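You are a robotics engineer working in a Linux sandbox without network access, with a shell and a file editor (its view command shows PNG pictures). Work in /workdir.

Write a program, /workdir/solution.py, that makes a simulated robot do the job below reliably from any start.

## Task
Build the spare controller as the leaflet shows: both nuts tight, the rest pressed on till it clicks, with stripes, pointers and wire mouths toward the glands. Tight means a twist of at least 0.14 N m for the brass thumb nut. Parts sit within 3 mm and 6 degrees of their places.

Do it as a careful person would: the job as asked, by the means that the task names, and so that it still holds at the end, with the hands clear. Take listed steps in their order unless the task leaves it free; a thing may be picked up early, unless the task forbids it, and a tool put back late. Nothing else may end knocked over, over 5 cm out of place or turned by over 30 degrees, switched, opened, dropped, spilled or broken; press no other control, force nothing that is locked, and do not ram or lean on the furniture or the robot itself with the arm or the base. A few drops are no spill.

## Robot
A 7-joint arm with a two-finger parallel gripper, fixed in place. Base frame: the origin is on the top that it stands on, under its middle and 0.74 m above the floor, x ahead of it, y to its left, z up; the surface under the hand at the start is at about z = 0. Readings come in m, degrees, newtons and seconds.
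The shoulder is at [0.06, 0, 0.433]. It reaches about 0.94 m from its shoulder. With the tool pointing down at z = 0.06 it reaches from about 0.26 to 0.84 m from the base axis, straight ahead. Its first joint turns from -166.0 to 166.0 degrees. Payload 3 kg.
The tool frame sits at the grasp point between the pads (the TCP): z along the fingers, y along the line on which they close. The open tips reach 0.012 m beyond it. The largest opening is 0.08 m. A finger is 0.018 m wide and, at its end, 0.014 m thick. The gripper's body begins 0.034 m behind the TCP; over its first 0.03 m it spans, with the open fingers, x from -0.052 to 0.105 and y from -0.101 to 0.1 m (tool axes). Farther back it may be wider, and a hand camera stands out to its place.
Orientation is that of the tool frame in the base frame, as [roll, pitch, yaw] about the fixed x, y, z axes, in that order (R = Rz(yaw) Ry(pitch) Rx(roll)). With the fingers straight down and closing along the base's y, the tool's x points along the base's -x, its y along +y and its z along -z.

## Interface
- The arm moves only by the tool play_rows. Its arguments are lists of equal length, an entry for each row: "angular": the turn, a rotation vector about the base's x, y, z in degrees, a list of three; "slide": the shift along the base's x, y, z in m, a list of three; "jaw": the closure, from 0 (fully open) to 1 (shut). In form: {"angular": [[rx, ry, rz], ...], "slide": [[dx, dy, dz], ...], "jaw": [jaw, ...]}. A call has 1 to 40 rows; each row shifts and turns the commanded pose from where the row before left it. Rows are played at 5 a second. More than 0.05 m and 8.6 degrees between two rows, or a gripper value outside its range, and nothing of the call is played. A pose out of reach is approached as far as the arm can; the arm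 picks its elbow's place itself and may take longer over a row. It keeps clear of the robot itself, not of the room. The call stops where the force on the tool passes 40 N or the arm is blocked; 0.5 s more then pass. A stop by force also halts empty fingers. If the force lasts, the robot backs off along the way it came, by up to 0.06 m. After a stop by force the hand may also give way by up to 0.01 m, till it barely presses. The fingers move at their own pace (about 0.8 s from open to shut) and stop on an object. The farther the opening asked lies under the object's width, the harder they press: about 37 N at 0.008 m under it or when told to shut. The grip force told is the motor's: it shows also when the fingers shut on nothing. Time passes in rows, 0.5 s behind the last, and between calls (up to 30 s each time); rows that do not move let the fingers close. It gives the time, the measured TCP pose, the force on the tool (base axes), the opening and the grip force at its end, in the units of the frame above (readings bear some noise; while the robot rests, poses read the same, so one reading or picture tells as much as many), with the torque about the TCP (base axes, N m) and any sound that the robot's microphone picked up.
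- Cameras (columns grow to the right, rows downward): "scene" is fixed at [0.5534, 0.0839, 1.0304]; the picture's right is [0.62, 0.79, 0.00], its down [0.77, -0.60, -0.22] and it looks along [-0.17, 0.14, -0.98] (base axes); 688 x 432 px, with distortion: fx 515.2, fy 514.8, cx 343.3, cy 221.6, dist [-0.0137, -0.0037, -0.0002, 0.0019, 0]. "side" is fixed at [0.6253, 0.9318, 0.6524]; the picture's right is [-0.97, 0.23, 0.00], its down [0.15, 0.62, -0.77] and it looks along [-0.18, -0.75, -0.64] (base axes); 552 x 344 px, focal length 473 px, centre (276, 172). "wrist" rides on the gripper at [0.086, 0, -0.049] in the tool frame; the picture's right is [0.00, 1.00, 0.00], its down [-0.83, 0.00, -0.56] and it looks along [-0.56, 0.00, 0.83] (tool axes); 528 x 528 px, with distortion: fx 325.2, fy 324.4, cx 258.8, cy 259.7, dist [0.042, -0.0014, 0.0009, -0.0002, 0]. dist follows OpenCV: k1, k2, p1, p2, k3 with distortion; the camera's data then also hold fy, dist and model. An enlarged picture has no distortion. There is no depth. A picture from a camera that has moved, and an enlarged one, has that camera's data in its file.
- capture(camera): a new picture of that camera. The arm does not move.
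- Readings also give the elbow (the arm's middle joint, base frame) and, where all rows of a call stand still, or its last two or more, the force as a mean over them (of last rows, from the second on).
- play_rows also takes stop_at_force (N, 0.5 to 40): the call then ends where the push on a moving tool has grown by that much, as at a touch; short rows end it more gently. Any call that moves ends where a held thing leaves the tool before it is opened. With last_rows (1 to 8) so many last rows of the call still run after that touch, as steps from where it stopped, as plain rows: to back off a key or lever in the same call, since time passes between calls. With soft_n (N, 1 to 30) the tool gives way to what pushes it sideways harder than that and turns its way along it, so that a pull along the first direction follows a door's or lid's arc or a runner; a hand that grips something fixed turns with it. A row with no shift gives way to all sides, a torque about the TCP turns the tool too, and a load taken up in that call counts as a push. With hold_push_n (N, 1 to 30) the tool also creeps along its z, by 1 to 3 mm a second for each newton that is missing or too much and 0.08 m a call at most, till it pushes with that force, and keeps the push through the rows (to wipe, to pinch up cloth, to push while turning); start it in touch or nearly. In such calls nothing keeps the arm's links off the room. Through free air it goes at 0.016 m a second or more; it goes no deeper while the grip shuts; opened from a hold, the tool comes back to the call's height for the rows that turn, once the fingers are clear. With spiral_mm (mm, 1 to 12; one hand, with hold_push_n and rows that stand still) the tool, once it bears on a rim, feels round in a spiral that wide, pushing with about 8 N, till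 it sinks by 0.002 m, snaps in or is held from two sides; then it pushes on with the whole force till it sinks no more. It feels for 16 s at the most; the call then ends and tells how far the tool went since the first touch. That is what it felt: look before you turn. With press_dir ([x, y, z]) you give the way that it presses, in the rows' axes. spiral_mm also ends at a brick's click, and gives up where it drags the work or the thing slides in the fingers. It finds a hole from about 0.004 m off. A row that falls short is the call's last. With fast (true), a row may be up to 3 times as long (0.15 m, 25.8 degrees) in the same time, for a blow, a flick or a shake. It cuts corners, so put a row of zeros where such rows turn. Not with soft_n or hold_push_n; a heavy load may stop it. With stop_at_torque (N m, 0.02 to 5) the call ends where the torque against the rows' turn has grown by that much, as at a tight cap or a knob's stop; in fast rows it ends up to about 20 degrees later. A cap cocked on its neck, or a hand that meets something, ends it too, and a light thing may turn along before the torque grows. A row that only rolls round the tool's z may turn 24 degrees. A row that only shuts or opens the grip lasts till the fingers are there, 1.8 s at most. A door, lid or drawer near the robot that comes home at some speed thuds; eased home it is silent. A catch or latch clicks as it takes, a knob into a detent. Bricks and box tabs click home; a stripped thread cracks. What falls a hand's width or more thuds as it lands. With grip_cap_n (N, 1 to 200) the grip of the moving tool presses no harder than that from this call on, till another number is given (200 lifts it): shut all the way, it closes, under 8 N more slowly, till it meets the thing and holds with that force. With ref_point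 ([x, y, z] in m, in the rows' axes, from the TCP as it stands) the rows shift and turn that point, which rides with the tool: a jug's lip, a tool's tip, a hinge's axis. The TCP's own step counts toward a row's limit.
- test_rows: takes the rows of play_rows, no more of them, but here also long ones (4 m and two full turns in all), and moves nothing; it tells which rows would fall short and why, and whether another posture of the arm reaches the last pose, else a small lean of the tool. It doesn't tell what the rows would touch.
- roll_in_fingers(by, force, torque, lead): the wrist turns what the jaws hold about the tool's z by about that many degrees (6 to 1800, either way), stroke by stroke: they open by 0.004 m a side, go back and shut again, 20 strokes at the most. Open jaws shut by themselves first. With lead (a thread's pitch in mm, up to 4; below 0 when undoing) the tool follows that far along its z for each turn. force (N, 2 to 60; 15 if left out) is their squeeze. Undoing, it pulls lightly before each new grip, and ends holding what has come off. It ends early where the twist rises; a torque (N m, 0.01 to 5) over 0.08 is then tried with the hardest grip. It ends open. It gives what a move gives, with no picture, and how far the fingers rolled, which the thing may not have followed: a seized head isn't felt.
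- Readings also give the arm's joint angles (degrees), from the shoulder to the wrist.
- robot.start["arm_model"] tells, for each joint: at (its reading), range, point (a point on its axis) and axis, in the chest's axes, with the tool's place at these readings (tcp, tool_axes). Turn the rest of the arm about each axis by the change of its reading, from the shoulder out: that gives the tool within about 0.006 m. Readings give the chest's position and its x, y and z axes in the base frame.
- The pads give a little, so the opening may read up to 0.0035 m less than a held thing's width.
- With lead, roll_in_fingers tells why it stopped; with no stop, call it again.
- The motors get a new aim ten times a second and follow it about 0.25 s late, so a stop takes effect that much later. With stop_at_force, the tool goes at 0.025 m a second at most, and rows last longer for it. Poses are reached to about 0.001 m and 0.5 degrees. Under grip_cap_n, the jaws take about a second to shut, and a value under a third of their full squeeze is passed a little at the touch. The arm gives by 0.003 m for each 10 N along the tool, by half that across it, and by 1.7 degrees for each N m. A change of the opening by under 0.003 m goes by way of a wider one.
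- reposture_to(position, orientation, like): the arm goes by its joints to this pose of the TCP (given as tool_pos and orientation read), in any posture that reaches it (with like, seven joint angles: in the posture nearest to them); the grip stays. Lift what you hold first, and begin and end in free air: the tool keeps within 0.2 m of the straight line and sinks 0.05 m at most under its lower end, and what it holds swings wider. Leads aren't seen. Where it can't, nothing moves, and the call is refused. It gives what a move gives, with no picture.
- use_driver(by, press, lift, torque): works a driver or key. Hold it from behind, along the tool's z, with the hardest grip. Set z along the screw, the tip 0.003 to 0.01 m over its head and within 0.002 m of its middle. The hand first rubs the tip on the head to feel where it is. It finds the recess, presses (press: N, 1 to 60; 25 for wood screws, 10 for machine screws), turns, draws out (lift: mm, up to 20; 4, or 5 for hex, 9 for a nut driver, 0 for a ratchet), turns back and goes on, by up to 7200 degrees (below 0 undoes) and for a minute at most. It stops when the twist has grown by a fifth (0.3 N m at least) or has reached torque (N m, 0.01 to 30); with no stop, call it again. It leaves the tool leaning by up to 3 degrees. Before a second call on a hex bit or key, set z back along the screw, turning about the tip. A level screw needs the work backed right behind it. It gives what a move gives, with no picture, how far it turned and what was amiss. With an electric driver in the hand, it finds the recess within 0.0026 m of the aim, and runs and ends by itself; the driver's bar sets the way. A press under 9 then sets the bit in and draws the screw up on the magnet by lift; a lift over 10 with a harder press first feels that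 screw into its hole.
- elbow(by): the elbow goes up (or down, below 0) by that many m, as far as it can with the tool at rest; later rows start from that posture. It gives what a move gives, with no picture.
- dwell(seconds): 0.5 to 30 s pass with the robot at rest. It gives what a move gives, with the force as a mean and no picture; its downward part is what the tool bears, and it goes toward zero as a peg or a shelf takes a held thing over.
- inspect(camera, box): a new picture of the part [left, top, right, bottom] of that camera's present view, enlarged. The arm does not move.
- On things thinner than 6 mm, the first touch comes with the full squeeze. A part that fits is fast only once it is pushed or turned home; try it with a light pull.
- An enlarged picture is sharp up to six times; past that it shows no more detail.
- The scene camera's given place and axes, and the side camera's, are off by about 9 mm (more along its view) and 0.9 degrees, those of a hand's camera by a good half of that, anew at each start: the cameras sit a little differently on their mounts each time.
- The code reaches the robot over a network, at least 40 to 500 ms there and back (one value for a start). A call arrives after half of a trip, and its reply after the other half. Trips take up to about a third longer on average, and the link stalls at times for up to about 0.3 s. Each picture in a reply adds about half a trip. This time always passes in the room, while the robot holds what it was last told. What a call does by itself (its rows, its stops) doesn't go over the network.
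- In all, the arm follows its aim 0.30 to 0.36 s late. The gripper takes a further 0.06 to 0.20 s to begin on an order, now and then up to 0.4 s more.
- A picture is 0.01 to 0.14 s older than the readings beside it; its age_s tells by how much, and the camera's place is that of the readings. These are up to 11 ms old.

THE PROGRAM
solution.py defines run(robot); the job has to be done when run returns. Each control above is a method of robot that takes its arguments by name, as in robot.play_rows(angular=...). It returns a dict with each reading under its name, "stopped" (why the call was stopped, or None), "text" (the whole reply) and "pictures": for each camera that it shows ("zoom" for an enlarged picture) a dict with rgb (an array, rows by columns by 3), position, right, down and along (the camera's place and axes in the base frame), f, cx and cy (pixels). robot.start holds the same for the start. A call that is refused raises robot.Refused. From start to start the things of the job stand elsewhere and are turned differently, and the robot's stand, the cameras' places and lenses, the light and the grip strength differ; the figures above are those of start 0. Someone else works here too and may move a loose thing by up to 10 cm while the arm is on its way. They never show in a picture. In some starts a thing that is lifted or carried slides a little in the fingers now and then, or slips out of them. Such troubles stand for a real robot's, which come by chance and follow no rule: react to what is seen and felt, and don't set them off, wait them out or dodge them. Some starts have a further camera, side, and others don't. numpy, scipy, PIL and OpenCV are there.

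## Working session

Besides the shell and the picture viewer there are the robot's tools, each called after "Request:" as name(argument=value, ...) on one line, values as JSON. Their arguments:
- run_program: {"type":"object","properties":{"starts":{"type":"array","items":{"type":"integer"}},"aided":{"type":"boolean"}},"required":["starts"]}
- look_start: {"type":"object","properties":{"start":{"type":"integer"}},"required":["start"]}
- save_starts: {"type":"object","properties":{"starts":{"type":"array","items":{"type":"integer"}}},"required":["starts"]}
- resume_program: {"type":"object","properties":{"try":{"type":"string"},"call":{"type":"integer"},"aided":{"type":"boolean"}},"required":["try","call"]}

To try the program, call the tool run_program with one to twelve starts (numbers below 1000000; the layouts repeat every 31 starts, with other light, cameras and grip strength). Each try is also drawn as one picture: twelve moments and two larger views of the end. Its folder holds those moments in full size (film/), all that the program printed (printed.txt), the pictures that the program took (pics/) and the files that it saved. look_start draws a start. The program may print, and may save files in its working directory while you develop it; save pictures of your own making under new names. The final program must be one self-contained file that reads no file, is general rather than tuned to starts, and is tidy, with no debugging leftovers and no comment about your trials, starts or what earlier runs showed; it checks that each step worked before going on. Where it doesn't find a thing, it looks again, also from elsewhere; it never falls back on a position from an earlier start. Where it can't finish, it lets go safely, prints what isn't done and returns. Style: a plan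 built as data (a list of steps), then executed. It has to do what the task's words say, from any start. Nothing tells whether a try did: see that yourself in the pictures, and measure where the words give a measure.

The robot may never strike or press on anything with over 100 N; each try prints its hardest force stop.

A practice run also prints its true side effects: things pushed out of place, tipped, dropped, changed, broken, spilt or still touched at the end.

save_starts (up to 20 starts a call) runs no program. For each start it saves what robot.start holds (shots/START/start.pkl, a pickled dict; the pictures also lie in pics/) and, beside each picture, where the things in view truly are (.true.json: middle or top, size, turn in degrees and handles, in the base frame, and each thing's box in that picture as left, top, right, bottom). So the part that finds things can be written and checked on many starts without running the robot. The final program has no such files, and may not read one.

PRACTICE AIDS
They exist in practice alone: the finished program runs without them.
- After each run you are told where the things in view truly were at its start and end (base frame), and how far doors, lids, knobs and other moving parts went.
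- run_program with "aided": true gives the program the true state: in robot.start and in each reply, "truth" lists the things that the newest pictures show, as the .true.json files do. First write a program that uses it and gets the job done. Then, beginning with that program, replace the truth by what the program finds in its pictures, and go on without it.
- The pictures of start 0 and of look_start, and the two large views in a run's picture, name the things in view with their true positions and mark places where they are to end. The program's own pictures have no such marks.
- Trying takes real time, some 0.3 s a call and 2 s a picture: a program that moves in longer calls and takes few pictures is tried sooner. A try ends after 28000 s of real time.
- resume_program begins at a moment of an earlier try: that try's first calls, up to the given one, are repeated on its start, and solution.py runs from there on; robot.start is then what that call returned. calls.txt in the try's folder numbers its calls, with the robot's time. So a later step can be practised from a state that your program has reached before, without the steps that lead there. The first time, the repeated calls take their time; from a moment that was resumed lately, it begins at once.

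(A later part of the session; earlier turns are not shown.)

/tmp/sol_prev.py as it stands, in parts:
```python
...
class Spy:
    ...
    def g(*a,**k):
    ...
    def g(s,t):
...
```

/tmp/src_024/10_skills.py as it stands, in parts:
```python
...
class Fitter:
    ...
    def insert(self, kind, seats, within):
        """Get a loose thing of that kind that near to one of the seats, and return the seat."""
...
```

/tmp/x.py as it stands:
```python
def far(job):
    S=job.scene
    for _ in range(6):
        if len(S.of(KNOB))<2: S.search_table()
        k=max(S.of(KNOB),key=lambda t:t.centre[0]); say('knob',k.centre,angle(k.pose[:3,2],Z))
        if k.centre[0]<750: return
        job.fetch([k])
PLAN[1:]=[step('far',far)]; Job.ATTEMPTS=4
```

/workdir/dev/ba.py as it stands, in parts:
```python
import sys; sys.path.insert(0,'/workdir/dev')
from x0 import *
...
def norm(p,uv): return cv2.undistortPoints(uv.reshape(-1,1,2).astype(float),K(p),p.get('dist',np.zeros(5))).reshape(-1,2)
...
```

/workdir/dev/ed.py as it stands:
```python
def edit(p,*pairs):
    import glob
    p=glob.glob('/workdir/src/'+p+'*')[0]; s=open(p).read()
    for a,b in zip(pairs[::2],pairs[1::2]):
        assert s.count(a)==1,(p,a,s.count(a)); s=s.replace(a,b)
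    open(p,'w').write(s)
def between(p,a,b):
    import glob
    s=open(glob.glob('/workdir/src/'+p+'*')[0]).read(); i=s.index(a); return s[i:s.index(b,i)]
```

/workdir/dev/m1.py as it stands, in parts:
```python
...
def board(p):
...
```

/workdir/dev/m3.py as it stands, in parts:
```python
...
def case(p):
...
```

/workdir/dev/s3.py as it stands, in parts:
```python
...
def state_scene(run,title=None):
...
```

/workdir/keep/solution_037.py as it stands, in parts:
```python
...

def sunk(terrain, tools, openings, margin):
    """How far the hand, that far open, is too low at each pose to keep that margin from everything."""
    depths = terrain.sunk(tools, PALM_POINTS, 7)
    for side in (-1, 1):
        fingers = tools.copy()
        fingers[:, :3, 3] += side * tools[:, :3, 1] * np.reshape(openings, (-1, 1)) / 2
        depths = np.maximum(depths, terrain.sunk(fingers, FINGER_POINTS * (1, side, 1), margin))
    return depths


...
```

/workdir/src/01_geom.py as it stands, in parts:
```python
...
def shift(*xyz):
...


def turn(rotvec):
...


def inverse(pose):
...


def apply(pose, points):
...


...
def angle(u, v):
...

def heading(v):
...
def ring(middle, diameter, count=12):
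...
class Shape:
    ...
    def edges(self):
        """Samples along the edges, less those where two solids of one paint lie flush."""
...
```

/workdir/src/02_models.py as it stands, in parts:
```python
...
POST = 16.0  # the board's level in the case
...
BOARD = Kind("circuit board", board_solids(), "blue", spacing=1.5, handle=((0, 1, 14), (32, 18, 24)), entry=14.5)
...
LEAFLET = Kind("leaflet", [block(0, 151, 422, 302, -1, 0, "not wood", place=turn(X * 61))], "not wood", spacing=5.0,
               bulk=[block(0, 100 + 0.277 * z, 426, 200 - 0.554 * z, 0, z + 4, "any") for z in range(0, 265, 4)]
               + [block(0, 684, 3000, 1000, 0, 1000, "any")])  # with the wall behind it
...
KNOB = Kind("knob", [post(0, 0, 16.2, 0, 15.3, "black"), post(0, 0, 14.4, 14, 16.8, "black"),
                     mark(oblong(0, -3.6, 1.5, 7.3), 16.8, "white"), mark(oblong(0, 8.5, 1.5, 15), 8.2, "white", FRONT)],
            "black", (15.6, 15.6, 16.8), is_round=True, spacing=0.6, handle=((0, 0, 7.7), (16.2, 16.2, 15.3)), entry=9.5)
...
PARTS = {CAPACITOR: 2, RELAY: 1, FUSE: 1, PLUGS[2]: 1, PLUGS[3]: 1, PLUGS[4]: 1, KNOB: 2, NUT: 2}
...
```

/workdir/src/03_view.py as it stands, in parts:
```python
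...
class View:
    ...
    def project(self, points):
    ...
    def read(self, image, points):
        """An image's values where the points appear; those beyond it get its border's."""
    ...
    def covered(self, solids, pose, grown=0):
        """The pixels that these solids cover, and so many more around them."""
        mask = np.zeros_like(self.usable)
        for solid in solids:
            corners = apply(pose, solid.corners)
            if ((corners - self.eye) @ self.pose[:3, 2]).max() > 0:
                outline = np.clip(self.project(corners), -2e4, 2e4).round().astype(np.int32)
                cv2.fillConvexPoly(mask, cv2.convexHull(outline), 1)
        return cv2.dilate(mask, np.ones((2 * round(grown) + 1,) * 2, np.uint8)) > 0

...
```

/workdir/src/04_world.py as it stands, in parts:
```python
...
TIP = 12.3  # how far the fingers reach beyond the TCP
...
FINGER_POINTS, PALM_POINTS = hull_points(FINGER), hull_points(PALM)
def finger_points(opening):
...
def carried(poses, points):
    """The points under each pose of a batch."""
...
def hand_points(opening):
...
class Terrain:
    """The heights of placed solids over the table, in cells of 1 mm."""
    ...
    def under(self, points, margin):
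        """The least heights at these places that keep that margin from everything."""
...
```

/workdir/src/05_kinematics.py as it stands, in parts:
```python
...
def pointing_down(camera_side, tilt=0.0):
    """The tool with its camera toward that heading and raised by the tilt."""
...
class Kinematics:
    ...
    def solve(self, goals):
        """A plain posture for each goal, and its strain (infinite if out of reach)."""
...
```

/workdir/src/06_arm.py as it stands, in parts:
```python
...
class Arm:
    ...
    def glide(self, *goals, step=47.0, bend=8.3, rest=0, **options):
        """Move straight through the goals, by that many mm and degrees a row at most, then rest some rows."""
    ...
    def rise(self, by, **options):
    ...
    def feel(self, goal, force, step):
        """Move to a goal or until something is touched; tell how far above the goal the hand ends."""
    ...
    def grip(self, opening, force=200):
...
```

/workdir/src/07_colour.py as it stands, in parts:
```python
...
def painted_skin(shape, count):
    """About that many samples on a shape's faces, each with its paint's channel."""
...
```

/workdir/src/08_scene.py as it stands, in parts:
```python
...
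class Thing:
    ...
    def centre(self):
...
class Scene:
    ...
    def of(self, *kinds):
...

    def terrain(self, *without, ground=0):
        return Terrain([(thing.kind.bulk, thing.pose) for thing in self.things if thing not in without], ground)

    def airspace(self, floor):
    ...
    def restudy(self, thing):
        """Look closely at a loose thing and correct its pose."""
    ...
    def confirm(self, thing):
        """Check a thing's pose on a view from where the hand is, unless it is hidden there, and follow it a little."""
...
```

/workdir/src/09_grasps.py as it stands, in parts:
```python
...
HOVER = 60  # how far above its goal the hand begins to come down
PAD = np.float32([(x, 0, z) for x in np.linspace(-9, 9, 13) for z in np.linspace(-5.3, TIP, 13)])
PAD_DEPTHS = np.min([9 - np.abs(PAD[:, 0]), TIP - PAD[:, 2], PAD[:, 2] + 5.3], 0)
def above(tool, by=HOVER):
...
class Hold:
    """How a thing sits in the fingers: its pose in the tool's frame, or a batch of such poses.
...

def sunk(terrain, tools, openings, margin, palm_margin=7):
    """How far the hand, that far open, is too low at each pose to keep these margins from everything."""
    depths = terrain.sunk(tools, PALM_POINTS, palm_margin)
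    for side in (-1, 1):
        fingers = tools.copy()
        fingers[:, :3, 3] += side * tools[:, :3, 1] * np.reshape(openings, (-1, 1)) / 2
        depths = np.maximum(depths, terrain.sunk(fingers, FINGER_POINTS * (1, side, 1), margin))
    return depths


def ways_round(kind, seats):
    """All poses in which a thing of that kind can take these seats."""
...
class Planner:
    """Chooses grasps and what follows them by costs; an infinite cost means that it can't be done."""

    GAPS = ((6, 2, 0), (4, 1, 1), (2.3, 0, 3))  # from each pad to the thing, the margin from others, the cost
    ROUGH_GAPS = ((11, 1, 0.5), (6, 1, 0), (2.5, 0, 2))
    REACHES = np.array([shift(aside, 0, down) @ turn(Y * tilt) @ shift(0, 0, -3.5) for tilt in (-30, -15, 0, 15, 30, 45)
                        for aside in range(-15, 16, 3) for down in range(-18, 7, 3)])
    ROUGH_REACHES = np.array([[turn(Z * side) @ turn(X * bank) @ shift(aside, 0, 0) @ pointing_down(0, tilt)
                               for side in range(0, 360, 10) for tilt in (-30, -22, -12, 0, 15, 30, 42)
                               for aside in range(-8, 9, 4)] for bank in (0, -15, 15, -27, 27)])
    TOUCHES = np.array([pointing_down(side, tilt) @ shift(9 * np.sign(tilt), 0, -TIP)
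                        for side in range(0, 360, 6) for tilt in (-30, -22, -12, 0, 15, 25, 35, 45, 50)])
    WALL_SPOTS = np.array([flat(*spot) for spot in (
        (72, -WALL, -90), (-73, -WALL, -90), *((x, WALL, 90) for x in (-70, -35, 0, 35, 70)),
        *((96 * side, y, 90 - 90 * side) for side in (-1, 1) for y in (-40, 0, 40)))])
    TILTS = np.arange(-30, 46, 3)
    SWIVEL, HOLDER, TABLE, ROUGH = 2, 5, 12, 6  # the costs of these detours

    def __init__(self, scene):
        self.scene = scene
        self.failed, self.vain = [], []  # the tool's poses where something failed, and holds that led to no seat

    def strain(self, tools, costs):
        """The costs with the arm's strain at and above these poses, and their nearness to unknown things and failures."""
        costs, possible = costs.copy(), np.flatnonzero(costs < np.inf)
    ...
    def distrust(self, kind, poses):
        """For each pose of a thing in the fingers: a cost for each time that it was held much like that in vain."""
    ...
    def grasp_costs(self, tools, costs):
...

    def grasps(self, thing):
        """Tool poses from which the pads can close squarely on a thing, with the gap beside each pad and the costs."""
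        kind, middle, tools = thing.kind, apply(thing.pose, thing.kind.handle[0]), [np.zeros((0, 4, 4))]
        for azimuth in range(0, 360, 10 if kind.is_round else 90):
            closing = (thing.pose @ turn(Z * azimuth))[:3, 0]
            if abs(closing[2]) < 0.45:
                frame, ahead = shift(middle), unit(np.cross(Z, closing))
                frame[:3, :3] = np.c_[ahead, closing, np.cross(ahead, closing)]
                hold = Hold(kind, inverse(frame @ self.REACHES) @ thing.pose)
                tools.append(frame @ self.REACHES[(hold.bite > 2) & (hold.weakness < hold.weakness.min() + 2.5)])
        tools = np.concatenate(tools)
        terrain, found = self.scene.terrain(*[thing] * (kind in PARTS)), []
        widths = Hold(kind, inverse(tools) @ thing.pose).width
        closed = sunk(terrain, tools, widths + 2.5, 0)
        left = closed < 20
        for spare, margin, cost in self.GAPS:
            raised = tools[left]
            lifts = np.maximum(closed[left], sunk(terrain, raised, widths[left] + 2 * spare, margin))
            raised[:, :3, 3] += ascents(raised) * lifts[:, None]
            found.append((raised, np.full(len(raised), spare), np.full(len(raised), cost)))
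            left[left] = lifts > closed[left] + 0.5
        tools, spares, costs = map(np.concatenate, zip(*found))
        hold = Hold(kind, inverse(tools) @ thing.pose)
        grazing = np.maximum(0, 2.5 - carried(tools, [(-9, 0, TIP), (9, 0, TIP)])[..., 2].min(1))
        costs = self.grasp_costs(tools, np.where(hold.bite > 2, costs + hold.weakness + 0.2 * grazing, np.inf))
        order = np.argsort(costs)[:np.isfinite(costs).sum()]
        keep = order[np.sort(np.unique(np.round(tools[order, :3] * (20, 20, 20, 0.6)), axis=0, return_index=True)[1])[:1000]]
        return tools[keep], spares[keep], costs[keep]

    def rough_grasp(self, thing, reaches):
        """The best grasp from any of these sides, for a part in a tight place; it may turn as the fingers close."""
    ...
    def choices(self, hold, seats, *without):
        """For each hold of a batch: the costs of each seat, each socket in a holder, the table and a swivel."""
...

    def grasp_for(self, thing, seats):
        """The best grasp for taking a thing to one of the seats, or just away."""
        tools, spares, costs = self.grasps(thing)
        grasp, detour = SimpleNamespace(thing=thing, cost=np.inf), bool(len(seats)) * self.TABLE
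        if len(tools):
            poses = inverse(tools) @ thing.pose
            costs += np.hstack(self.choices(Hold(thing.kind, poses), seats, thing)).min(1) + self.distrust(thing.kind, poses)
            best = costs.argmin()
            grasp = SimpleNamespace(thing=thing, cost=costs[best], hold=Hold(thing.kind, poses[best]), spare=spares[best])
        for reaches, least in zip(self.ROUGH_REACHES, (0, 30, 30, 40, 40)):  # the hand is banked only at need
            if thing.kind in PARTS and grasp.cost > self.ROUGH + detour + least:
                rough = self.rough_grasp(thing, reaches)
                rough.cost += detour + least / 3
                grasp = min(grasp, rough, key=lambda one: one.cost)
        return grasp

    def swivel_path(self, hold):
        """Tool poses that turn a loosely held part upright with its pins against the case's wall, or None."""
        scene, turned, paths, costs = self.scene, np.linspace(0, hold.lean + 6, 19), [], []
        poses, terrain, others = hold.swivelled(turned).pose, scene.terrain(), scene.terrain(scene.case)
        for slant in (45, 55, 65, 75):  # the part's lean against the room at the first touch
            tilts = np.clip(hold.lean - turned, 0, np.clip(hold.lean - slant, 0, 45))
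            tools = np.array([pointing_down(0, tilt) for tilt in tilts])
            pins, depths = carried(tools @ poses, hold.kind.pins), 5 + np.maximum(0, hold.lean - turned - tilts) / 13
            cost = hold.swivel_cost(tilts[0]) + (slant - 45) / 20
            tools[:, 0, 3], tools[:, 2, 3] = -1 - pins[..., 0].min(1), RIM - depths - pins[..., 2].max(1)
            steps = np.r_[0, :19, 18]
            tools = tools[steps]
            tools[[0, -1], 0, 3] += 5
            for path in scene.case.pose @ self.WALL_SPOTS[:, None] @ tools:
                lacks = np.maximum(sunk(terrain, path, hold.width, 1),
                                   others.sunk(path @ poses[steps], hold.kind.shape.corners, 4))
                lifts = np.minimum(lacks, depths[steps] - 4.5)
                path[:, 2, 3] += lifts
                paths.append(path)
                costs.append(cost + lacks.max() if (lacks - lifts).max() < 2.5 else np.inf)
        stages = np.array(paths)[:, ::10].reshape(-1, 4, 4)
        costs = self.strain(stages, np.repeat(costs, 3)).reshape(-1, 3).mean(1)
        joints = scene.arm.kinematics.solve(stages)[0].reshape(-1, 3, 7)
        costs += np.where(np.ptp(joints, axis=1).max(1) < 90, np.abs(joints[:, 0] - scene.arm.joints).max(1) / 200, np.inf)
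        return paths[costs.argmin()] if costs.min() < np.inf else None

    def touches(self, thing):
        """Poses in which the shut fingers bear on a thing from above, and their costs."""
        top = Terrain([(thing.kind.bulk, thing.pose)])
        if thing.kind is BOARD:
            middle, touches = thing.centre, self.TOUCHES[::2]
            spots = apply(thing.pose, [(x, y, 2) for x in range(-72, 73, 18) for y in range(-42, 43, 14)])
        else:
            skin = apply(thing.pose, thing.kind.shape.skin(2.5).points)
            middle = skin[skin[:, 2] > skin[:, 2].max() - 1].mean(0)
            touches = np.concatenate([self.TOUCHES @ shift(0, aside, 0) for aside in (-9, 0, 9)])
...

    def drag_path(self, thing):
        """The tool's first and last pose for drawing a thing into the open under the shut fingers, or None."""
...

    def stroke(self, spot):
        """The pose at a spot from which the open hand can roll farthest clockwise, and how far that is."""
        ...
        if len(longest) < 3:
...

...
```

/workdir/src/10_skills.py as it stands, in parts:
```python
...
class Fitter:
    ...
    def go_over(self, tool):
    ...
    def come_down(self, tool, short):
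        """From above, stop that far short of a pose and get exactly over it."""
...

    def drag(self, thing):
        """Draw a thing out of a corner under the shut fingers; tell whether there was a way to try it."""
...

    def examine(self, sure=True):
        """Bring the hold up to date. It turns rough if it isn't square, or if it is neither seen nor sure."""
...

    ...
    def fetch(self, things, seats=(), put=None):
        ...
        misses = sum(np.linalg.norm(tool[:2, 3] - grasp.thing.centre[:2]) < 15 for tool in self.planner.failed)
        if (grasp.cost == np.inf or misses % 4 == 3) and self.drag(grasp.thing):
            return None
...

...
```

```bash
cd /workdir/dev; export OMP_NUM_THREADS=1; cat > /tmp/e4.py <<'E'
import sys; sys.path.insert(0,'/workdir/dev')
from ed import *
edit('03','''            if ((corners - self.eye) @ self.pose[:3, 2]).max() > 0:
                outline = np.clip(self.project(corners), -2e4, 2e4).round().astype(np.int32)
''','''            depths = (corners - self.eye) @ self.pose[:3, 2] - 5
            if depths.max() > 0:
                one, other = solid.edges[depths[solid.edges[:, :2]].prod(1) < 0, :2].T  # edges that pass by the camera
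                shares = (depths[one] / (depths[one] - depths[other]))[:, None]
                ahead = np.r_[corners[depths > 0], corners[one] + shares * (corners[other] - corners[one])]
                outline = self.project(ahead).round().astype(np.int32)
''')
edit('09',between('09','    TOUCHES = ','    WALL_SPOTS'),'''    TOUCHES = np.array([pointing_down(side, tilt) @ shift(9 * np.sign(tilt), 0, -TIP)
                        for side in range(0, 360, 15) for tilt in (-30, -22, -12, 0, 15, 25, 35, 45)])
''',between('09','    def touches(','    def stroke'),'''    def drag_path(self, board):
        """The tool's first and last pose for drawing the board into the open under the shut fingers, or None."""
        scene, stages = self.scene, 16 * np.arange(5)
        terrain, crowded = scene.terrain(board), scene.terrain(board, ground=scene.bench.heights)
        skin = apply(board.pose, painted_skin(BOARD.shape, 400).points)

        def narrowness(way):
            remoteness = abs(np.linalg.norm(board.centre + stages[-1] * way) - 520) / 30
            return remoteness + sum(crowded.under(skin + by * way, 7 * n // 2).mean() for n, by in enumerate(stages))

        spots = apply(board.pose, [(x, y, 2) for x in range(-72, 73, 18) for y in range(-42, 43, 14)])
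        tools = np.concatenate([shift(spot) @ self.TOUCHES for spot in spots])
        tools = tools[sunk(Terrain([(BOARD.bulk, board.pose)]), above(tools, 2.5), 0, 1) < 0.5]
        costs = np.linalg.norm(tools[:, :3, 3] - board.centre, axis=1) / 16
        for way in sorted(ring(0 * Z, 2, 24), key=narrowness)[:5]:
            lacks = np.max([sunk(terrain, shift(by * way + Z / 2) @ tools, 0, 2) for by in stages], 0)
            totals = self.grasp_costs(tools, np.where(lacks < 0.5, costs, np.inf))
            if totals.min(initial=np.inf) < np.inf:
                return tools[totals.argmin()], shift(stages[-1] * way) @ tools[totals.argmin()]
        return None

''',
between('09','    REACHES = ','    ROUGH_REACHES'),'''    REACHES, CRAMPED_REACHES = (np.array([shift(aside, 0, down) @ turn(Y * tilt) @ shift(0, 0, -3.5) for tilt in tilts
                                          for aside in range(-15, 16, 3) for down in range(-18, 7, 3)])
                                for tilts in (range(-30, 46, 15), range(-30, 51, 5)))
''',
'''    def grasps(self, thing):
        """Tool poses from which the pads can close squarely on a thing, with the gap beside each pad and the costs."""
''','''    def grasps(self, thing, palm_margin):
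        """Tool poses from which the pads can close squarely on a thing, with the gap beside each pad and the costs."""
        reaches, step = (self.REACHES, 10) if palm_margin == PALM_MARGIN else (self.CRAMPED_REACHES, 4)
''','10 if kind.is_round else 90','step if kind.is_round else 90',
'inverse(frame @ self.REACHES)','inverse(frame @ reaches)','frame @ self.REACHES[(hold','frame @ reaches[(hold',
'closed = sunk(terrain, tools, widths + 2.5, 0)','closed = sunk(terrain, tools, widths + 2.5, 0, palm_margin)',
'widths[left] + 2 * spare, margin))','widths[left] + 2 * spare, margin, palm_margin))',
'palm_margin=7','palm_margin=PALM_MARGIN',
'PAD = np.float32','PALM_MARGIN = 7  # what the hand\'s body keeps from other things where there is room\nPAD = np.float32',
between('09','    def grasp_for(','    def swivel_path'),'''    def square_grasp(self, thing, seats, palm_margin):
        """The best grasp with the pads square on a thing, counting what has to follow it."""
        tools, spares, costs = self.grasps(thing, palm_margin)
        if not len(tools):
            return SimpleNamespace(thing=thing, cost=np.inf)
        poses = inverse(tools) @ thing.pose
        costs += np.hstack(self.choices(Hold(thing.kind, poses), seats, thing)).min(1) + self.distrust(thing.kind, poses)
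        best = costs.argmin()
        return SimpleNamespace(thing=thing, cost=costs[best], hold=Hold(thing.kind, poses[best]), spare=spares[best])

    def grasp_for(self, thing, seats):
        """The best grasp for taking a thing to one of the seats, or just away."""
        grasp, detour = self.square_grasp(thing, seats, PALM_MARGIN), bool(len(seats)) * self.TABLE
        for reaches, least in zip(self.ROUGH_REACHES, (0, 30, 30, 40, 40)):  # the hand is banked only at need
            if thing.kind in PARTS and grasp.cost > self.ROUGH + detour + least:
                rough = self.rough_grasp(thing, reaches)
                rough.cost += detour + least / 3
                grasp = min(grasp, rough, key=lambda one: one.cost)
        for palm_margin in (3, 1):
            if grasp.cost == np.inf:
                grasp = self.square_grasp(thing, seats, palm_margin)
                grasp.cost += self.CRAMPED
        return grasp

''','SWIVEL, HOLDER, TABLE, ROUGH = 2, 5, 12, 6  # the costs of these detours','SWIVEL, HOLDER, TABLE, ROUGH, CRAMPED = 2, 5, 12, 6, 10  # the costs of these detours and makeshifts')
edit('10',between('10','    def drag(','    def examine'),'''    def drag(self, board):
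        """Draw the board out of a corner under the shut fingers; tell whether there was a way to try it."""
        arm, path = self.arm, self.planner.drag_path(board)
        if path:
            self.go_over(path[0])
            self.scene.confirm(board)
            arm.grip(0, self.FIRM)
            self.come_down(path[0], 8)
            self.planner.failed.append(path[0])  # so that it isn't done over and over in one place
            if abs(arm.feel(above(path[0], -5), 3, 1) - 4) < 3.5:
                arm.glide(shift(path[1][:3, 3] - path[0][:3, 3]) @ arm.aim, step=2,
                          hold_push_n=4, press_dir=[0, 0, -1], stop_at_force=25)
                board.pose = shift((arm.pose[:3, 3] - path[0][:3, 3]) * (1, 1, 0)) @ board.pose
            arm.aim = arm.pose
            arm.rise(HOVER, step=6)
            self.scene.restudy(board)
        return bool(path)

''','if (grasp.cost == np.inf or misses % 4 == 3) and self.drag','if grasp.thing.kind is BOARD and (grasp.cost == np.inf or misses % 4 == 3) and self.drag')
E
python3 /tmp/e4.py; cat > k7.py <<'E'
from s3 import *
import resource
for run in ('030_start106','041_start44','041_start75'):
  S=state_scene(run,None if run[:3]=='030' else 'far'); P=Planner(S); K=S.arm.kinematics
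  knob=max(S.of(KNOB),key=lambda t:t.centre[0]); b=heading(knob.centre-X*60); Lf=S.of(LEAFLET)[0]; L=Lf.pose; k0=knob.pose
  S.of(BOARD)[0].pose=S.case.pose@shift(0,0,POST); S.things=[t for t in S.things if t.kind not in PARTS or t is knob]
  seats=ways_round(KNOB,[S.of(BOARD)[0].pose@shift(34,34,10.5)])
  def clear(tools,pts):
    p=carried(inverse(Lf.pose)@tools,pts)
    d1=(p[...,2]*np.cos(np.radians(61))-p[...,1]*np.sin(np.radians(61))); d2=-211-p[...,0]
    return np.where((d1>0)&(d2>0),np.hypot(d1,d2),np.maximum(d1,d2)).min(1)
  for dx,dy in ((0,0),(-2,-2),(-3,-4),(2,2)):
    Lf.pose=L@shift(dx,dy,0); print(run,apply(inverse(Lf.pose),knob.centre).round(1),end=' ')
    t=time.time(); g=P.grasp_for(knob,seats); t1=round(time.time()-t)
    if g.cost<np.inf:
        T=knob.pose@inverse(g.hold.pose); print(f'cost {g.cost:.1f}',g.hold.rough,f'bite {g.hold.bite:.1f} weak {g.hold.weakness:.1f}',round(heading(T[:3,0])-b),angle(-T[:3,2],Z).round(),clear(T[None],hand_points(30)),K.solve([T])[0].round(),g.spare,t1,resource.getrusage(0).ru_maxrss//1000)
    else: print('none',t1)
E
python3 k7.py
```

```text
030_start106 [-243.4   38.     8.5] none 3
030_start106 [-241.4   40.     8.5] none 3
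030_start106 [-240.4   42.     8.5] none 3
030_start106 [-245.4   36.     8.5] none 3
041_start44 [-243.1   37.9    8.9] none 3
041_start44 [-241.1   39.9    8.9] none 3
041_start44 [-240.1   41.9    8.9] none 3
041_start44 [-245.1   35.9    8.9] cost 35.9 False bite 2.9 weak 2.7 -55 50.0 [-1.48] [[ 22.  93.  -7.  34. -58.  46. -74.]] 2.3 2 410
041_start75 [-243.3   38.1    9. ] none 3
041_start75 [-241.3   40.1    9. ] none 3
041_start75 [-240.3   42.1    9. ] none 3
041_start75 [-245.3   36.1    9. ] none 3
```

```bash
cd /workdir/dev; export OMP_NUM_THREADS=1; cat > k9.py <<'E'
from s3 import *
S=state_scene('041_start44','far'); P=Planner(S); K=S.arm.kinematics
knob=max(S.of(KNOB),key=lambda t:t.centre[0]); b=heading(knob.centre-X*60); L=S.of(LEAFLET)[0].pose
def clear(tools,pts):
    p=carried(inverse(L)@tools,pts)
    d1=(p[...,2]*np.cos(np.radians(61))-p[...,1]*np.sin(np.radians(61))); d2=-211-p[...,0]
    return np.where((d1>0)&(d2>0),np.hypot(d1,d2),np.maximum(d1,d2))
print(K.high,K.low)
for spare2 in (6,2):
  K.high[1]=99-spare2
  for banks in ((0,),(-8,8),(-15,15),(-22,22)):
    par=np.array([(s,k,t,x) for s in range(0,360,3) for k in banks for t in range(-40,61,4) for x in (-6.5,0,6.5)])
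    T=np.array([shift(knob.centre*(1,1,0)+Z*14.5)@turn(Z*(b+s))@turn(X*k)@pointing_down(0,t)@shift(-x,0,2.5-TIP) for s,k,t,x in par])
    H=hand_points(21); c=clear(T,H); who=c.argmin(1); c=c.min(1); low=carried(T,H)[...,2].min(1); ok=np.flatnonzero((c>-12)&(low>1))
    J,st=K.solve(T[ok]); good=ok[st<np.inf]; o=np.argsort(-c[good])[:4]
    print(spare2,banks,len(ok),len(good))
    for i in o: print('  ',par[good[i]],c[good[i]].round(1),H[who[good[i]]].round(),low[good[i]].round(),st[st<np.inf][i].round(1),J[st<np.inf][i].round())
E
python3 k9.py
```

```text
[158.  93. 158. 170. 158. 170. 109.] [-158.  -93. -158.   10. -158.  -24. -199.]
6 (0,) 2082 81
   [306.    0.   56.   -6.5] -1.1 [ 10.  32. -17.] 7.0 4.2 [ 22.  93.  -7.  35. -67.  47. -68.]
   [306.   0.  52.   0.] -1.3 [ 10.  32. -17.] 6.0 4.0 [ 21.  92.  -6.  35. -63.  45. -72.]
   [306.    0.   44.    6.5] -1.3 [ 10.  32. -17.] 2.0 3.4 [ 20.  91.  -6.  36. -53.  43. -80.]
   [306.   0.  56.   0.] -1.4 [ 10.  32. -17.] 2.0 4.2 [ 22.  93.  -6.  35. -68.  47. -68.]
6 (-8, 8) 3368 127
   [312.   -8.   52.   -6.5] -0.6 [-10.  33. -18.] 8.0 4.4 [ 21.  93.  -6.  34. -62.  46. -83.]
   [312.   -8.   48.   -6.5] -0.8 [ -5.  34. -19.] 8.0 4.7 [ 21.  93.  -8.  33. -54.  45. -88.]
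   [312.   -8.   56.   -6.5] -0.9 [-10.  31. -16.] 5.0 4.2 [ 22.  93.  -7.  35. -68.  46. -78.]
   [312.  -8.  48.   0.] -1.5 [-10.  31. -16.] 3.0 4.5 [ 21.  93.  -7.  33. -56.  45. -87.]
6 (-15, 15) 2552 109
   [318.  -15.   52.   -6.5] -1.5 [-10.  33. -18.] 1.0 4.3 [ 21.  93.  -6.  34. -64.  46. -90.]
   [102. -15. -28.   0.] -2.0 [-10. -31. -16.] 2.0 5.5 [ 19.  92.  -8.  32. -29.  43. 109.]
   [ 99. -15. -24.   0.] -2.0 [-54. -15. -48.] 2.0 5.8 [ 18.  93.  -7.  30. -24.  44. 107.]
   [105. -15. -32.   0.] -2.1 [-10. -31. -16.] 2.0 5.2 [ 23.  91. -17.  37. -23.  39. 109.]
6 (-22, 22) 1464 64
   [ 42. -22.   4.   0.] -2.6 [-32.  26. -46.] 2.0 5.6 [   7.   90.   19.   36.  -47.   42. -199.]
   [ 39. -22.   4.   0.] -3.0 [-32.  26. -46.] 2.0 5.2 [  11.   91.   10.   34.  -35.   42. -199.]
   [ 90.  -22.  -24.    6.5] -3.5 [-10. -30. -14.] 2.0 6.2 [ 33.  93. -40.  43.  15.  35. 109.]
   [ 39.  -22.    8.   -6.5] -3.6 [ -32.  102. -110.] 3.0 3.8 [  10.   89.    9.   39.  -35.   36. -199.]
2 (0,) 2082 86
   [303.   0.  48.   0.] -0.5 [ 10.  32. -17.] 6.0 6.6 [ 23.  97. -14.  27. -44.  47. -80.]
   [303.    0.   44.    6.5] -0.6 [ 10.  32. -17.] 2.0 6.5 [ 22.  97. -13.  27. -40.  47. -84.]
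   [303.   0.  44.   0.] -0.9 [ 10.  34. -20.] 6.0 6.8 [ 23.  97. -14.  26. -38.  47. -85.]
   [306.    0.   56.   -6.5] -1.1 [ 10.  32. -17.] 7.0 3.9 [ 22.  93.  -7.  35. -67.  47. -68.]
2 (-8, 8) 3368 131
   [312.   -8.   52.   -6.5] -0.6 [-10.  33. -18.] 8.0 4.1 [ 21.  93.  -6.  33. -62.  46. -83.]
   [312.   -8.   48.   -6.5] -0.8 [ -5.  34. -19.] 8.0 5.0 [ 20.  95.  -6.  30. -56.  47. -89.]
   [312.   -8.   56.   -6.5] -0.9 [-10.  31. -16.] 5.0 3.9 [ 22.  93.  -7.  35. -68.  46. -78.]
   [312.   -8.   44.   -6.5] -1.2 [  7.  36. -23.] 8.0 6.9 [ 22.  97. -15.  26. -38.  46. -97.]
2 (-15, 15) 2552 110
   [318.  -15.   48.   -6.5] -1.0 [-10.  33. -18.] 4.0 6.1 [ 20.  97.  -6.  26. -57.  48. -98.]
   [318.  -15.   52.   -6.5] -1.5 [-10.  33. -18.] 1.0 4.0 [ 21.  93.  -6.  34. -64.  46. -90.]
   [102. -15. -28.   0.] -2.0 [-10. -31. -16.] 2.0 5.1 [ 19.  92.  -8.  32. -29.  43. 109.]
   [ 99. -15. -24.   0.] -2.0 [-54. -15. -48.] 2.0 6.9 [ 17.  96.  -4.  24. -26.  47. 106.]
2 (-22, 22) 1464 60
   [ 42. -22.   4.   0.] -2.6 [-32.  26. -46.] 2.0 5.3 [   7.   90.   19.   36.  -47.   42. -199.]
   [ 39. -22.   4.   0.] -3.0 [-32.  26. -46.] 2.0 4.9 [  11.   91.   10.   34.  -35.   42. -199.]
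   [ 39.  -22.    8.   -6.5] -3.6 [ -32.  102. -110.] 3.0 3.4 [  10.   89.    9.   39.  -35.   36. -199.]
   [ 36. -22.   4.   0.] -3.9 [-32.  87. -90.] 2.0 5.8 [  14.   94.    3.   28.  -27.   45. -199.]
```

```bash
cd /workdir/dev; export OMP_NUM_THREADS=1; python3 - <<'E'
s=open('k7.py').read()
s=s[:s.index("  for dx,dy in")].replace("inverse(Lf.pose)@tools","inverse(L)@tools")+'''  for give,m in ((8,7),(14,7),(20,7),(8,3),(14,3),(20,3)):
    Lf.pose=L@shift(0,0,-give); print(run,give,m,end=' ')
    t=time.time(); g=P.square_grasp(knob,seats,m-(m==7)); t1=round(time.time()-t)
    if g.cost<np.inf:
        T=knob.pose@inverse(g.hold.pose); print(f'cost {g.cost:.1f}',f'bite {g.hold.bite:.1f} weak {g.hold.weakness:.1f}',round(heading(T[:3,0])-b),angle(-T[:3,2],Z).round(),clear(T[None],finger_points(16.2+2*g.spare)),clear(T[None],PALM_POINTS),K.solve([T])[0].round(),g.spare,t1,T[:3,3])
    else: print('none',t1)
'''
open('k10.py','w').write(s)
E
python3 k10.py
```

```text
030_start106 8 7 none 1
030_start106 14 7 cost 24.1 bite 3.0 weak 2.6 -55 45.0 [-0.75] [6.62] [[ 20.  92.  -6.  35. -53.  44. -79.]] 2.3 1 [852.42 184.65  16.32]
030_start106 20 7 cost 22.7 bite 5.9 weak 1.2 -55 45.0 [-2.7] [3.99] [[ 20.  93.  -6.  33. -52.  44. -80.]] 2.3 1 [854.63 182.62  16.31]
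030_start106 8 3 none 1
030_start106 14 3 cost 24.1 bite 3.0 weak 2.6 -55 45.0 [-0.75] [6.62] [[ 20.  92.  -6.  35. -53.  44. -79.]] 2.3 1 [852.42 184.65  16.32]
030_start106 20 3 cost 22.4 bite 4.4 weak 2.1 -51 45.0 [-3.54] [-0.77] [[ 20.  88.  -6.  42. -57.  39. -78.]] 2.3 1 [854.25 182.17  19.31]
041_start44 8 7 none 1
041_start44 14 7 cost 24.3 bite 2.9 weak 2.8 -55 45.0 [-0.78] [7.03] [[ 20.  93.  -5.  33. -52.  45. -80.]] 2.3 1 [855.41 183.54  21.03]
041_start44 20 7 cost 22.5 bite 4.4 weak 2.0 -51 45.0 [-3.74] [-0.5] [[ 20.  89.  -6.  40. -56.  40. -79.]] 2.3 1 [855.03 183.1   18.32]
041_start44 8 3 none 1
041_start44 14 3 cost 24.0 bite 2.9 weak 3.0 -55 35.0 [-1.25] [2.99] [[ 19.  93.  -6.  31. -37.  45. -93.]] 2.3 1 [853.56 185.27  20.56]
041_start44 20 3 cost 22.5 bite 4.4 weak 2.0 -51 45.0 [-3.74] [-0.5] [[ 20.  89.  -6.  40. -56.  40. -79.]] 2.3 1 [855.03 183.1   18.32]
041_start75 8 7 none 1
041_start75 14 7 cost 24.0 bite 2.9 weak 3.0 -55 35.0 [-1.41] [2.81] [[ 20.  93.  -7.  31. -35.  45. -93.]] 2.3 1 [853.79 185.46  20.56]
041_start75 20 7 cost 22.7 bite 5.9 weak 1.3 -55 40.0 [-2.63] [2.32] [[ 21.  93.  -9.  32. -40.  44. -87.]] 2.3 1 [855.81 183.59  18.14]
041_start75 8 3 none 1
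041_start75 14 3 cost 24.0 bite 2.9 weak 3.0 -55 35.0 [-1.41] [2.81] [[ 20.  93.  -7.  31. -35.  45. -93.]] 2.3 1 [853.79 185.46  20.56]
041_start75 20 3 cost 22.7 bite 5.9 weak 1.3 -55 40.0 [-2.63] [2.32] [[ 21.  93.  -9.  32. -40.  44. -87.]] 2.3 1 [855.81 183.59  18.14]
```

```bash
cd /workdir/dev; export OMP_NUM_THREADS=1; cat > /tmp/e5.py <<'E'
import sys; sys.path.insert(0,'/workdir/dev')
from ed import *
edit('09','''def sunk(terrain, tools, openings, margin, palm_margin=PALM_MARGIN):
    """How far the hand, that far open, is too low at each pose to keep these margins from everything."""
    depths = terrain.sunk(tools, PALM_POINTS, palm_margin)''','''def sunk(terrain, tools, openings, margin):
    """How far the hand, that far open, is too low at each pose to keep that margin from everything."""
    depths = terrain.sunk(tools, PALM_POINTS, 7)''',
"PALM_MARGIN = 7  # what the hand's body keeps from other things where there is room\n",'',
'''    def grasps(self, thing, palm_margin):''','''    def grasps(self, thing, brush):''',
'(self.REACHES, 10) if palm_margin == PALM_MARGIN else (self.CRAMPED_REACHES, 4)','(self.FINE_REACHES, 3) if brush else (self.REACHES, 10)',
between('09','    REACHES, CRAMPED','    ROUGH_REACHES'),'''    REACHES, FINE_REACHES = (np.array([shift(aside, 0, down) @ turn(Y * tilt) @ shift(0, 0, -3.5)
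                                       for tilt in range(-30, 46, step) for aside in range(-15, 16, 3)
                                       for down in range(-18, 7, 3)]) for step in (15, 5))
''',
'widths + 2.5, 0, palm_margin)','widths + 2.5, 0)','2 * spare, margin, palm_margin))','2 * spare, margin))',
'self.scene.terrain(*[thing] * (kind in PARTS)), []','self.scene.terrain(*[thing] * (kind in PARTS), brush=brush), []',
'def square_grasp(self, thing, seats, palm_margin):','def square_grasp(self, thing, seats, brush=0):','self.grasps(thing, palm_margin)','self.grasps(thing, brush)',
'self.square_grasp(thing, seats, PALM_MARGIN)','self.square_grasp(thing, seats)',
'''        for palm_margin in (3, 1):
            if grasp.cost == np.inf:
                grasp = self.square_grasp(thing, seats, palm_margin)
                grasp.cost += self.CRAMPED
''','''        for brush in (8, 16, 24) if grasp.cost == np.inf else ():  # and at last it gives up its margin from the leaflet
            cramped = self.square_grasp(thing, seats, brush)
            cramped.cost += self.CRAMPED + brush / 3
            grasp = min(grasp, cramped, key=lambda one: one.cost)
''')
edit('08','''    def terrain(self, *without, ground=0):
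        return Terrain([(thing.kind.bulk, thing.pose) for thing in self.things if thing not in without], ground)
''','''    def terrain(self, *without, ground=0, brush=0):
        """The heights of the known things; with brush, the leaflet is taken as that much lower than it is."""
        return Terrain([(thing.kind.bulk, shift(0, 0, -brush * (thing.kind is LEAFLET)) @ thing.pose)
                        for thing in self.things if thing not in without], ground)
''')
E
python3 /tmp/e5.py; sed -i 's/hand_points(30)/hand_points(16.2+2*g.spare)/' k7.py; python3 k7.py; cd ..; ./mk dev/hook.py /tmp/x.py
```

```text
030_start106 [-243.4   38.     8.5] cost 38.7 False bite 4.4 weak 2.1 -55 45.0 [-1.53] [[ 20.  92.  -6.  35. -53.  44. -79.]] 2.3 5 473
030_start106 [-241.4   40.     8.5] cost 41.2 False bite 2.9 weak 2.9 -52 45.0 [-3.48] [[ 20.  88.  -6.  42. -56.  40. -78.]] 2.3 5 473
030_start106 [-240.4   42.     8.5] none 5
030_start106 [-245.4   36.     8.5] cost 36.6 False bite 2.9 weak 2.9 -55 45.0 [1.25] [[ 20.  91.  -6.  36. -54.  44. -79.]] 2.3 5 473
041_start44 [-243.1   37.9    8.9] cost 38.9 False bite 4.4 weak 2.0 -55 45.0 [-1.27] [[ 21.  93.  -8.  33. -50.  45. -81.]] 2.3 5 473
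041_start44 [-241.1   39.9    8.9] cost 41.4 False bite 2.9 weak 2.9 -52 45.0 [-3.64] [[ 20.  89.  -6.  40. -55.  41. -78.]] 2.3 5 473
041_start44 [-240.1   41.9    8.9] none 5
041_start44 [-245.1   35.9    8.9] cost 36.6 False bite 2.9 weak 2.7 -52 45.0 [-1.33] [[ 20.  89.  -6.  40. -55.  41. -78.]] 4.0 5 474
041_start75 [-243.3   38.1    9. ] cost 38.9 False bite 4.4 weak 2.0 -55 45.0 [-1.44] [[ 21.  93.  -8.  33. -49.  45. -81.]] 2.3 5 483
041_start75 [-241.3   40.1    9. ] cost 42.5 False bite 3.0 weak 2.6 -55 45.0 [-2.76] [[ 21.  93.  -8.  33. -50.  44. -80.]] 2.3 5 483
041_start75 [-240.3   42.1    9. ] none 5
041_start75 [-245.3   36.1    9. ] cost 36.7 False bite 2.9 weak 2.7 -52 45.0 [-1.19] [[ 20.  89.  -6.  40. -55.  41. -79.]] 4.0 5 483
```

Request:
run_program(starts=[137,44,75,106], aided=true)

```text
start 137: the program ran to its end; ended at 347 s after 162 calls; force stops 0; side effects: none; picture: runs/043_start137/film.png
truly, at the start (base frame, m): circuit board middle [0.702, 0.42, 0.013], turned 5.0 degrees; capacitor middle [0.632, 0.157, 0.02], turned 134.0 degrees; capacitor middle [0.368, 0.272, 0.011], turned 94.0 degrees; relay middle [0.578, 0.056, 0.009], turned -131.0 degrees; blade fuse middle [0.554, 0.038, 0.004], turned -39.0 degrees; two-way terminal plug middle [0.255, 0.141, 0.012], turned 102.0 degrees; three-way terminal plug middle [0.355, 0.18, 0.012], turned 31.0 degrees; four-way terminal plug middle [0.466, -0.125, 0.012], turned -139.0 degrees; control knob middle [0.428, 0.32, 0.009], turned 106.0 degrees; control knob middle [0.861, 0.177, 0.009], turned 179.0 degrees; brass thumb nut middle [0.653, 0.113, 0.01], turned 82.0 degrees; brass thumb nut middle [0.569, -0.01, 0.01], turned 27.0 degrees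; leaflet middle [0.727, -0.034, 0.133], turned -135.0 degrees; long parts holder middle [0.35, -0.025, 0.007], turned -135.0 degrees; short parts holder middle [0.424, -0.071, 0.007], turned -135.0 degrees
truly, at the end (base frame, m): circuit board middle [0.702, 0.42, 0.013], turned 5.0 degrees; capacitor middle [0.632, 0.157, 0.02], turned 134.0 degrees; capacitor middle [0.368, 0.272, 0.011], turned 94.0 degrees; relay middle [0.578, 0.056, 0.009], turned -131.0 degrees; blade fuse middle [0.554, 0.038, 0.004], turned -39.0 degrees; two-way terminal plug middle [0.255, 0.141, 0.012], turned 102.0 degrees; three-way terminal plug middle [0.355, 0.18, 0.012], turned 31.0 degrees; four-way terminal plug middle [0.466, -0.125, 0.012], turned -139.0 degrees; control knob middle [0.428, 0.32, 0.009], turned 106.0 degrees; control knob middle [0.527, 0.338, 0.009], turned 69.0 degrees; brass thumb nut middle [0.653, 0.113, 0.01], turned 82.0 degrees; brass thumb nut middle [0.569, -0.01, 0.01], turned 27.0 degrees; long parts holder middle [0.35, -0.025, 0.007], turned -135.0 degrees; short parts holder middle [0.424, -0.071, 0.007], turned -135.0 degrees
[110 218] stock lacking [] 470 MB
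[110 218] knob [861.89 177.65   9.08] 8.537736462515939e-07
[115 238] far: the knob wasn't caught by the fingers
[122 252] knob [861.71 177.59   8.78] 1.7075472925031877e-06
[129 274] far: the knob wasn't caught by the fingers
[137 290] knob [861.83 177.5    9.04] 2.4148365394514667e-06
[161 342] knob [527.62 338.25   9.04] 4.676310850554341e-06
[162 347] The controller is built.
[162 347] end 65 pictures 318 s real 38 s cpu 728 MB

start 44: the program ran to its end; ended at 278 s after 137 calls; force stops 0; side effects: none; picture: runs/043_start44/film.png
truly, at the start (base frame, m): circuit board middle [0.702, 0.42, 0.013], turned 5.0 degrees; capacitor middle [0.632, 0.157, 0.02], turned 134.0 degrees; capacitor middle [0.368, 0.272, 0.011], turned 94.0 degrees; relay middle [0.578, 0.056, 0.009], turned -131.0 degrees; blade fuse middle [0.554, 0.038, 0.004], turned -39.0 degrees; two-way terminal plug middle [0.255, 0.141, 0.012], turned 102.0 degrees; three-way terminal plug middle [0.355, 0.18, 0.012], turned 31.0 degrees; four-way terminal plug middle [0.466, -0.125, 0.012], turned -139.0 degrees; control knob middle [0.428, 0.32, 0.009], turned 105.0 degrees; control knob middle [0.861, 0.177, 0.009], turned 179.0 degrees; brass thumb nut middle [0.653, 0.113, 0.01], turned 82.0 degrees; brass thumb nut middle [0.569, -0.01, 0.01], turned 27.0 degrees; long parts holder middle [0.35, -0.025, 0.007], turned -135.0 degrees; short parts holder middle [0.424, -0.071, 0.007], turned -135.0 degrees; leaflet middle [0.727, -0.035, 0.133], turned -135.0 degrees
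truly, at the end (base frame, m): circuit board middle [0.702, 0.42, 0.013], turned 5.0 degrees; capacitor middle [0.632, 0.157, 0.02], turned 134.0 degrees; capacitor middle [0.368, 0.272, 0.011], turned 94.0 degrees; relay middle [0.578, 0.056, 0.009], turned -131.0 degrees; blade fuse middle [0.554, 0.038, 0.004], turned -39.0 degrees; two-way terminal plug middle [0.255, 0.141, 0.012], turned 102.0 degrees; three-way terminal plug middle [0.355, 0.18, 0.012], turned 31.0 degrees; four-way terminal plug middle [0.466, -0.125, 0.012], turned -139.0 degrees; control knob middle [0.428, 0.32, 0.009], turned 105.0 degrees; control knob middle [0.362, 0.381, 0.008], turned -31.0 degrees; brass thumb nut middle [0.653, 0.113, 0.01], turned 82.0 degrees; brass thumb nut middle [0.569, -0.01, 0.01], turned 27.0 degrees
[112 214] stock lacking [] 469 MB
[112 214] knob [861.28 177.94   8.35] 179.99999433670632
[136 274] knob [428.33 320.5    9.25] 5.72728773124927e-06
[137 278] The controller is built.
[137 278] end 57 pictures 257 s real 26 s cpu 727 MB

start 75: the program ran to its end; ended at 344 s after 169 calls; force stops 0; side effects: none; picture: runs/043_start75/film.png
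truly, at the start (base frame, m): circuit board middle [0.702, 0.42, 0.013], turned 5.0 degrees; capacitor middle [0.632, 0.157, 0.02], turned 134.0 degrees; capacitor middle [0.368, 0.272, 0.011], turned 94.0 degrees; relay middle [0.578, 0.056, 0.009], turned -131.0 degrees; blade fuse middle [0.554, 0.038, 0.004], turned -39.0 degrees; two-way terminal plug middle [0.255, 0.141, 0.012], turned 102.0 degrees; three-way terminal plug middle [0.355, 0.18, 0.012], turned 31.0 degrees; four-way terminal plug middle [0.466, -0.125, 0.012], turned -139.0 degrees; control knob middle [0.428, 0.32, 0.009], turned 105.0 degrees; control knob middle [0.861, 0.177, 0.009], turned 179.0 degrees; brass thumb nut middle [0.653, 0.113, 0.01], turned 82.0 degrees; brass thumb nut middle [0.569, -0.01, 0.01], turned 27.0 degrees; leaflet middle [0.727, -0.035, 0.133], turned -135.0 degrees; short parts holder middle [0.424, -0.071, 0.007], turned -135.0 degrees; long parts holder middle [0.35, -0.025, 0.007], turned -135.0 degrees
truly, at the end (base frame, m): circuit board middle [0.702, 0.42, 0.013], turned 5.0 degrees; capacitor middle [0.632, 0.157, 0.02], turned 134.0 degrees; capacitor middle [0.368, 0.272, 0.011], turned 94.0 degrees; relay middle [0.578, 0.056, 0.009], turned -131.0 degrees; blade fuse middle [0.554, 0.038, 0.004], turned -39.0 degrees; two-way terminal plug middle [0.255, 0.141, 0.012], turned 102.0 degrees; three-way terminal plug middle [0.355, 0.18, 0.012], turned 31.0 degrees; four-way terminal plug middle [0.466, -0.125, 0.012], turned -139.0 degrees; control knob middle [0.428, 0.32, 0.009], turned 105.0 degrees; control knob middle [0.527, 0.338, 0.009], turned 69.0 degrees; brass thumb nut middle [0.653, 0.113, 0.01], turned 82.0 degrees; brass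 thumb nut middle [0.569, -0.01, 0.01], turned 27.0 degrees; long parts holder middle [0.35, -0.025, 0.007], turned -135.0 degrees; short parts holder middle [0.424, -0.071, 0.007], turned -135.0 degrees
[120 222] stock lacking [] 470 MB
[120 222] knob [861.7  178.22   8.97] 1.2074182697257333e-06
[125 242] far: the knob wasn't caught by the fingers
[133 258] knob [861.83 178.05   9.18] 8.537736462515939e-07
[138 275] far: the knob wasn't caught by the fingers
[145 288] knob [861.7  177.95   9.38] 0.0
[168 339] knob [526.95 338.29   9.2 ] 4.597711793052988e-06
[169 344] The controller is built.
[169 344] end 65 pictures 318 s real 37 s cpu 728 MB

start 106: the program ran to its end; ended at 274 s after 138 calls; force stops 0; side effects: none; picture: runs/043_start106/film.png
truly, at the start (base frame, m): circuit board middle [0.702, 0.42, 0.013], turned 5.0 degrees; capacitor middle [0.632, 0.157, 0.02], turned 134.0 degrees; capacitor middle [0.368, 0.272, 0.011], turned 94.0 degrees; relay middle [0.578, 0.056, 0.009], turned -131.0 degrees; blade fuse middle [0.554, 0.038, 0.004], turned -39.0 degrees; two-way terminal plug middle [0.255, 0.141, 0.012], turned 102.0 degrees; three-way terminal plug middle [0.355, 0.18, 0.012], turned 31.0 degrees; four-way terminal plug middle [0.466, -0.125, 0.012], turned -139.0 degrees; control knob middle [0.428, 0.32, 0.009], turned 105.0 degrees; control knob middle [0.861, 0.177, 0.009], turned 179.0 degrees; brass thumb nut middle [0.653, 0.113, 0.01], turned 82.0 degrees; brass thumb nut middle [0.569, -0.01, 0.01], turned 27.0 degrees
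truly, at the end (base frame, m): circuit board middle [0.702, 0.42, 0.013], turned 5.0 degrees; capacitor middle [0.632, 0.157, 0.02], turned 134.0 degrees; capacitor middle [0.368, 0.272, 0.011], turned 94.0 degrees; relay middle [0.578, 0.056, 0.009], turned -131.0 degrees; blade fuse middle [0.554, 0.038, 0.004], turned -39.0 degrees; two-way terminal plug middle [0.255, 0.141, 0.012], turned 102.0 degrees; three-way terminal plug middle [0.355, 0.18, 0.012], turned 31.0 degrees; four-way terminal plug middle [0.466, -0.125, 0.012], turned -139.0 degrees; control knob middle [0.428, 0.32, 0.009], turned 105.0 degrees; control knob middle [0.527, 0.343, 0.009], turned 72.0 degrees; brass thumb nut middle [0.653, 0.113, 0.01], turned 82.0 degrees; brass thumb nut middle [0.569, -0.01, 0.01], turned 27.0 degrees; long parts holder middle [0.35, -0.025, 0.007], turned -135.0 degrees; short parts holder middle [0.424, -0.071, 0.007], turned -135.0 degrees
[114 215] stock lacking [] 470 MB
[114 215] knob [861.07 176.8    8.78] 2.561320938754782e-06
[137 270] knob [526.56 342.73   9.14] 4.9783130603797145e-06
[138 274] The controller is built.
[138 274] end 57 pictures 259 s real 26 s cpu 727 MB
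```

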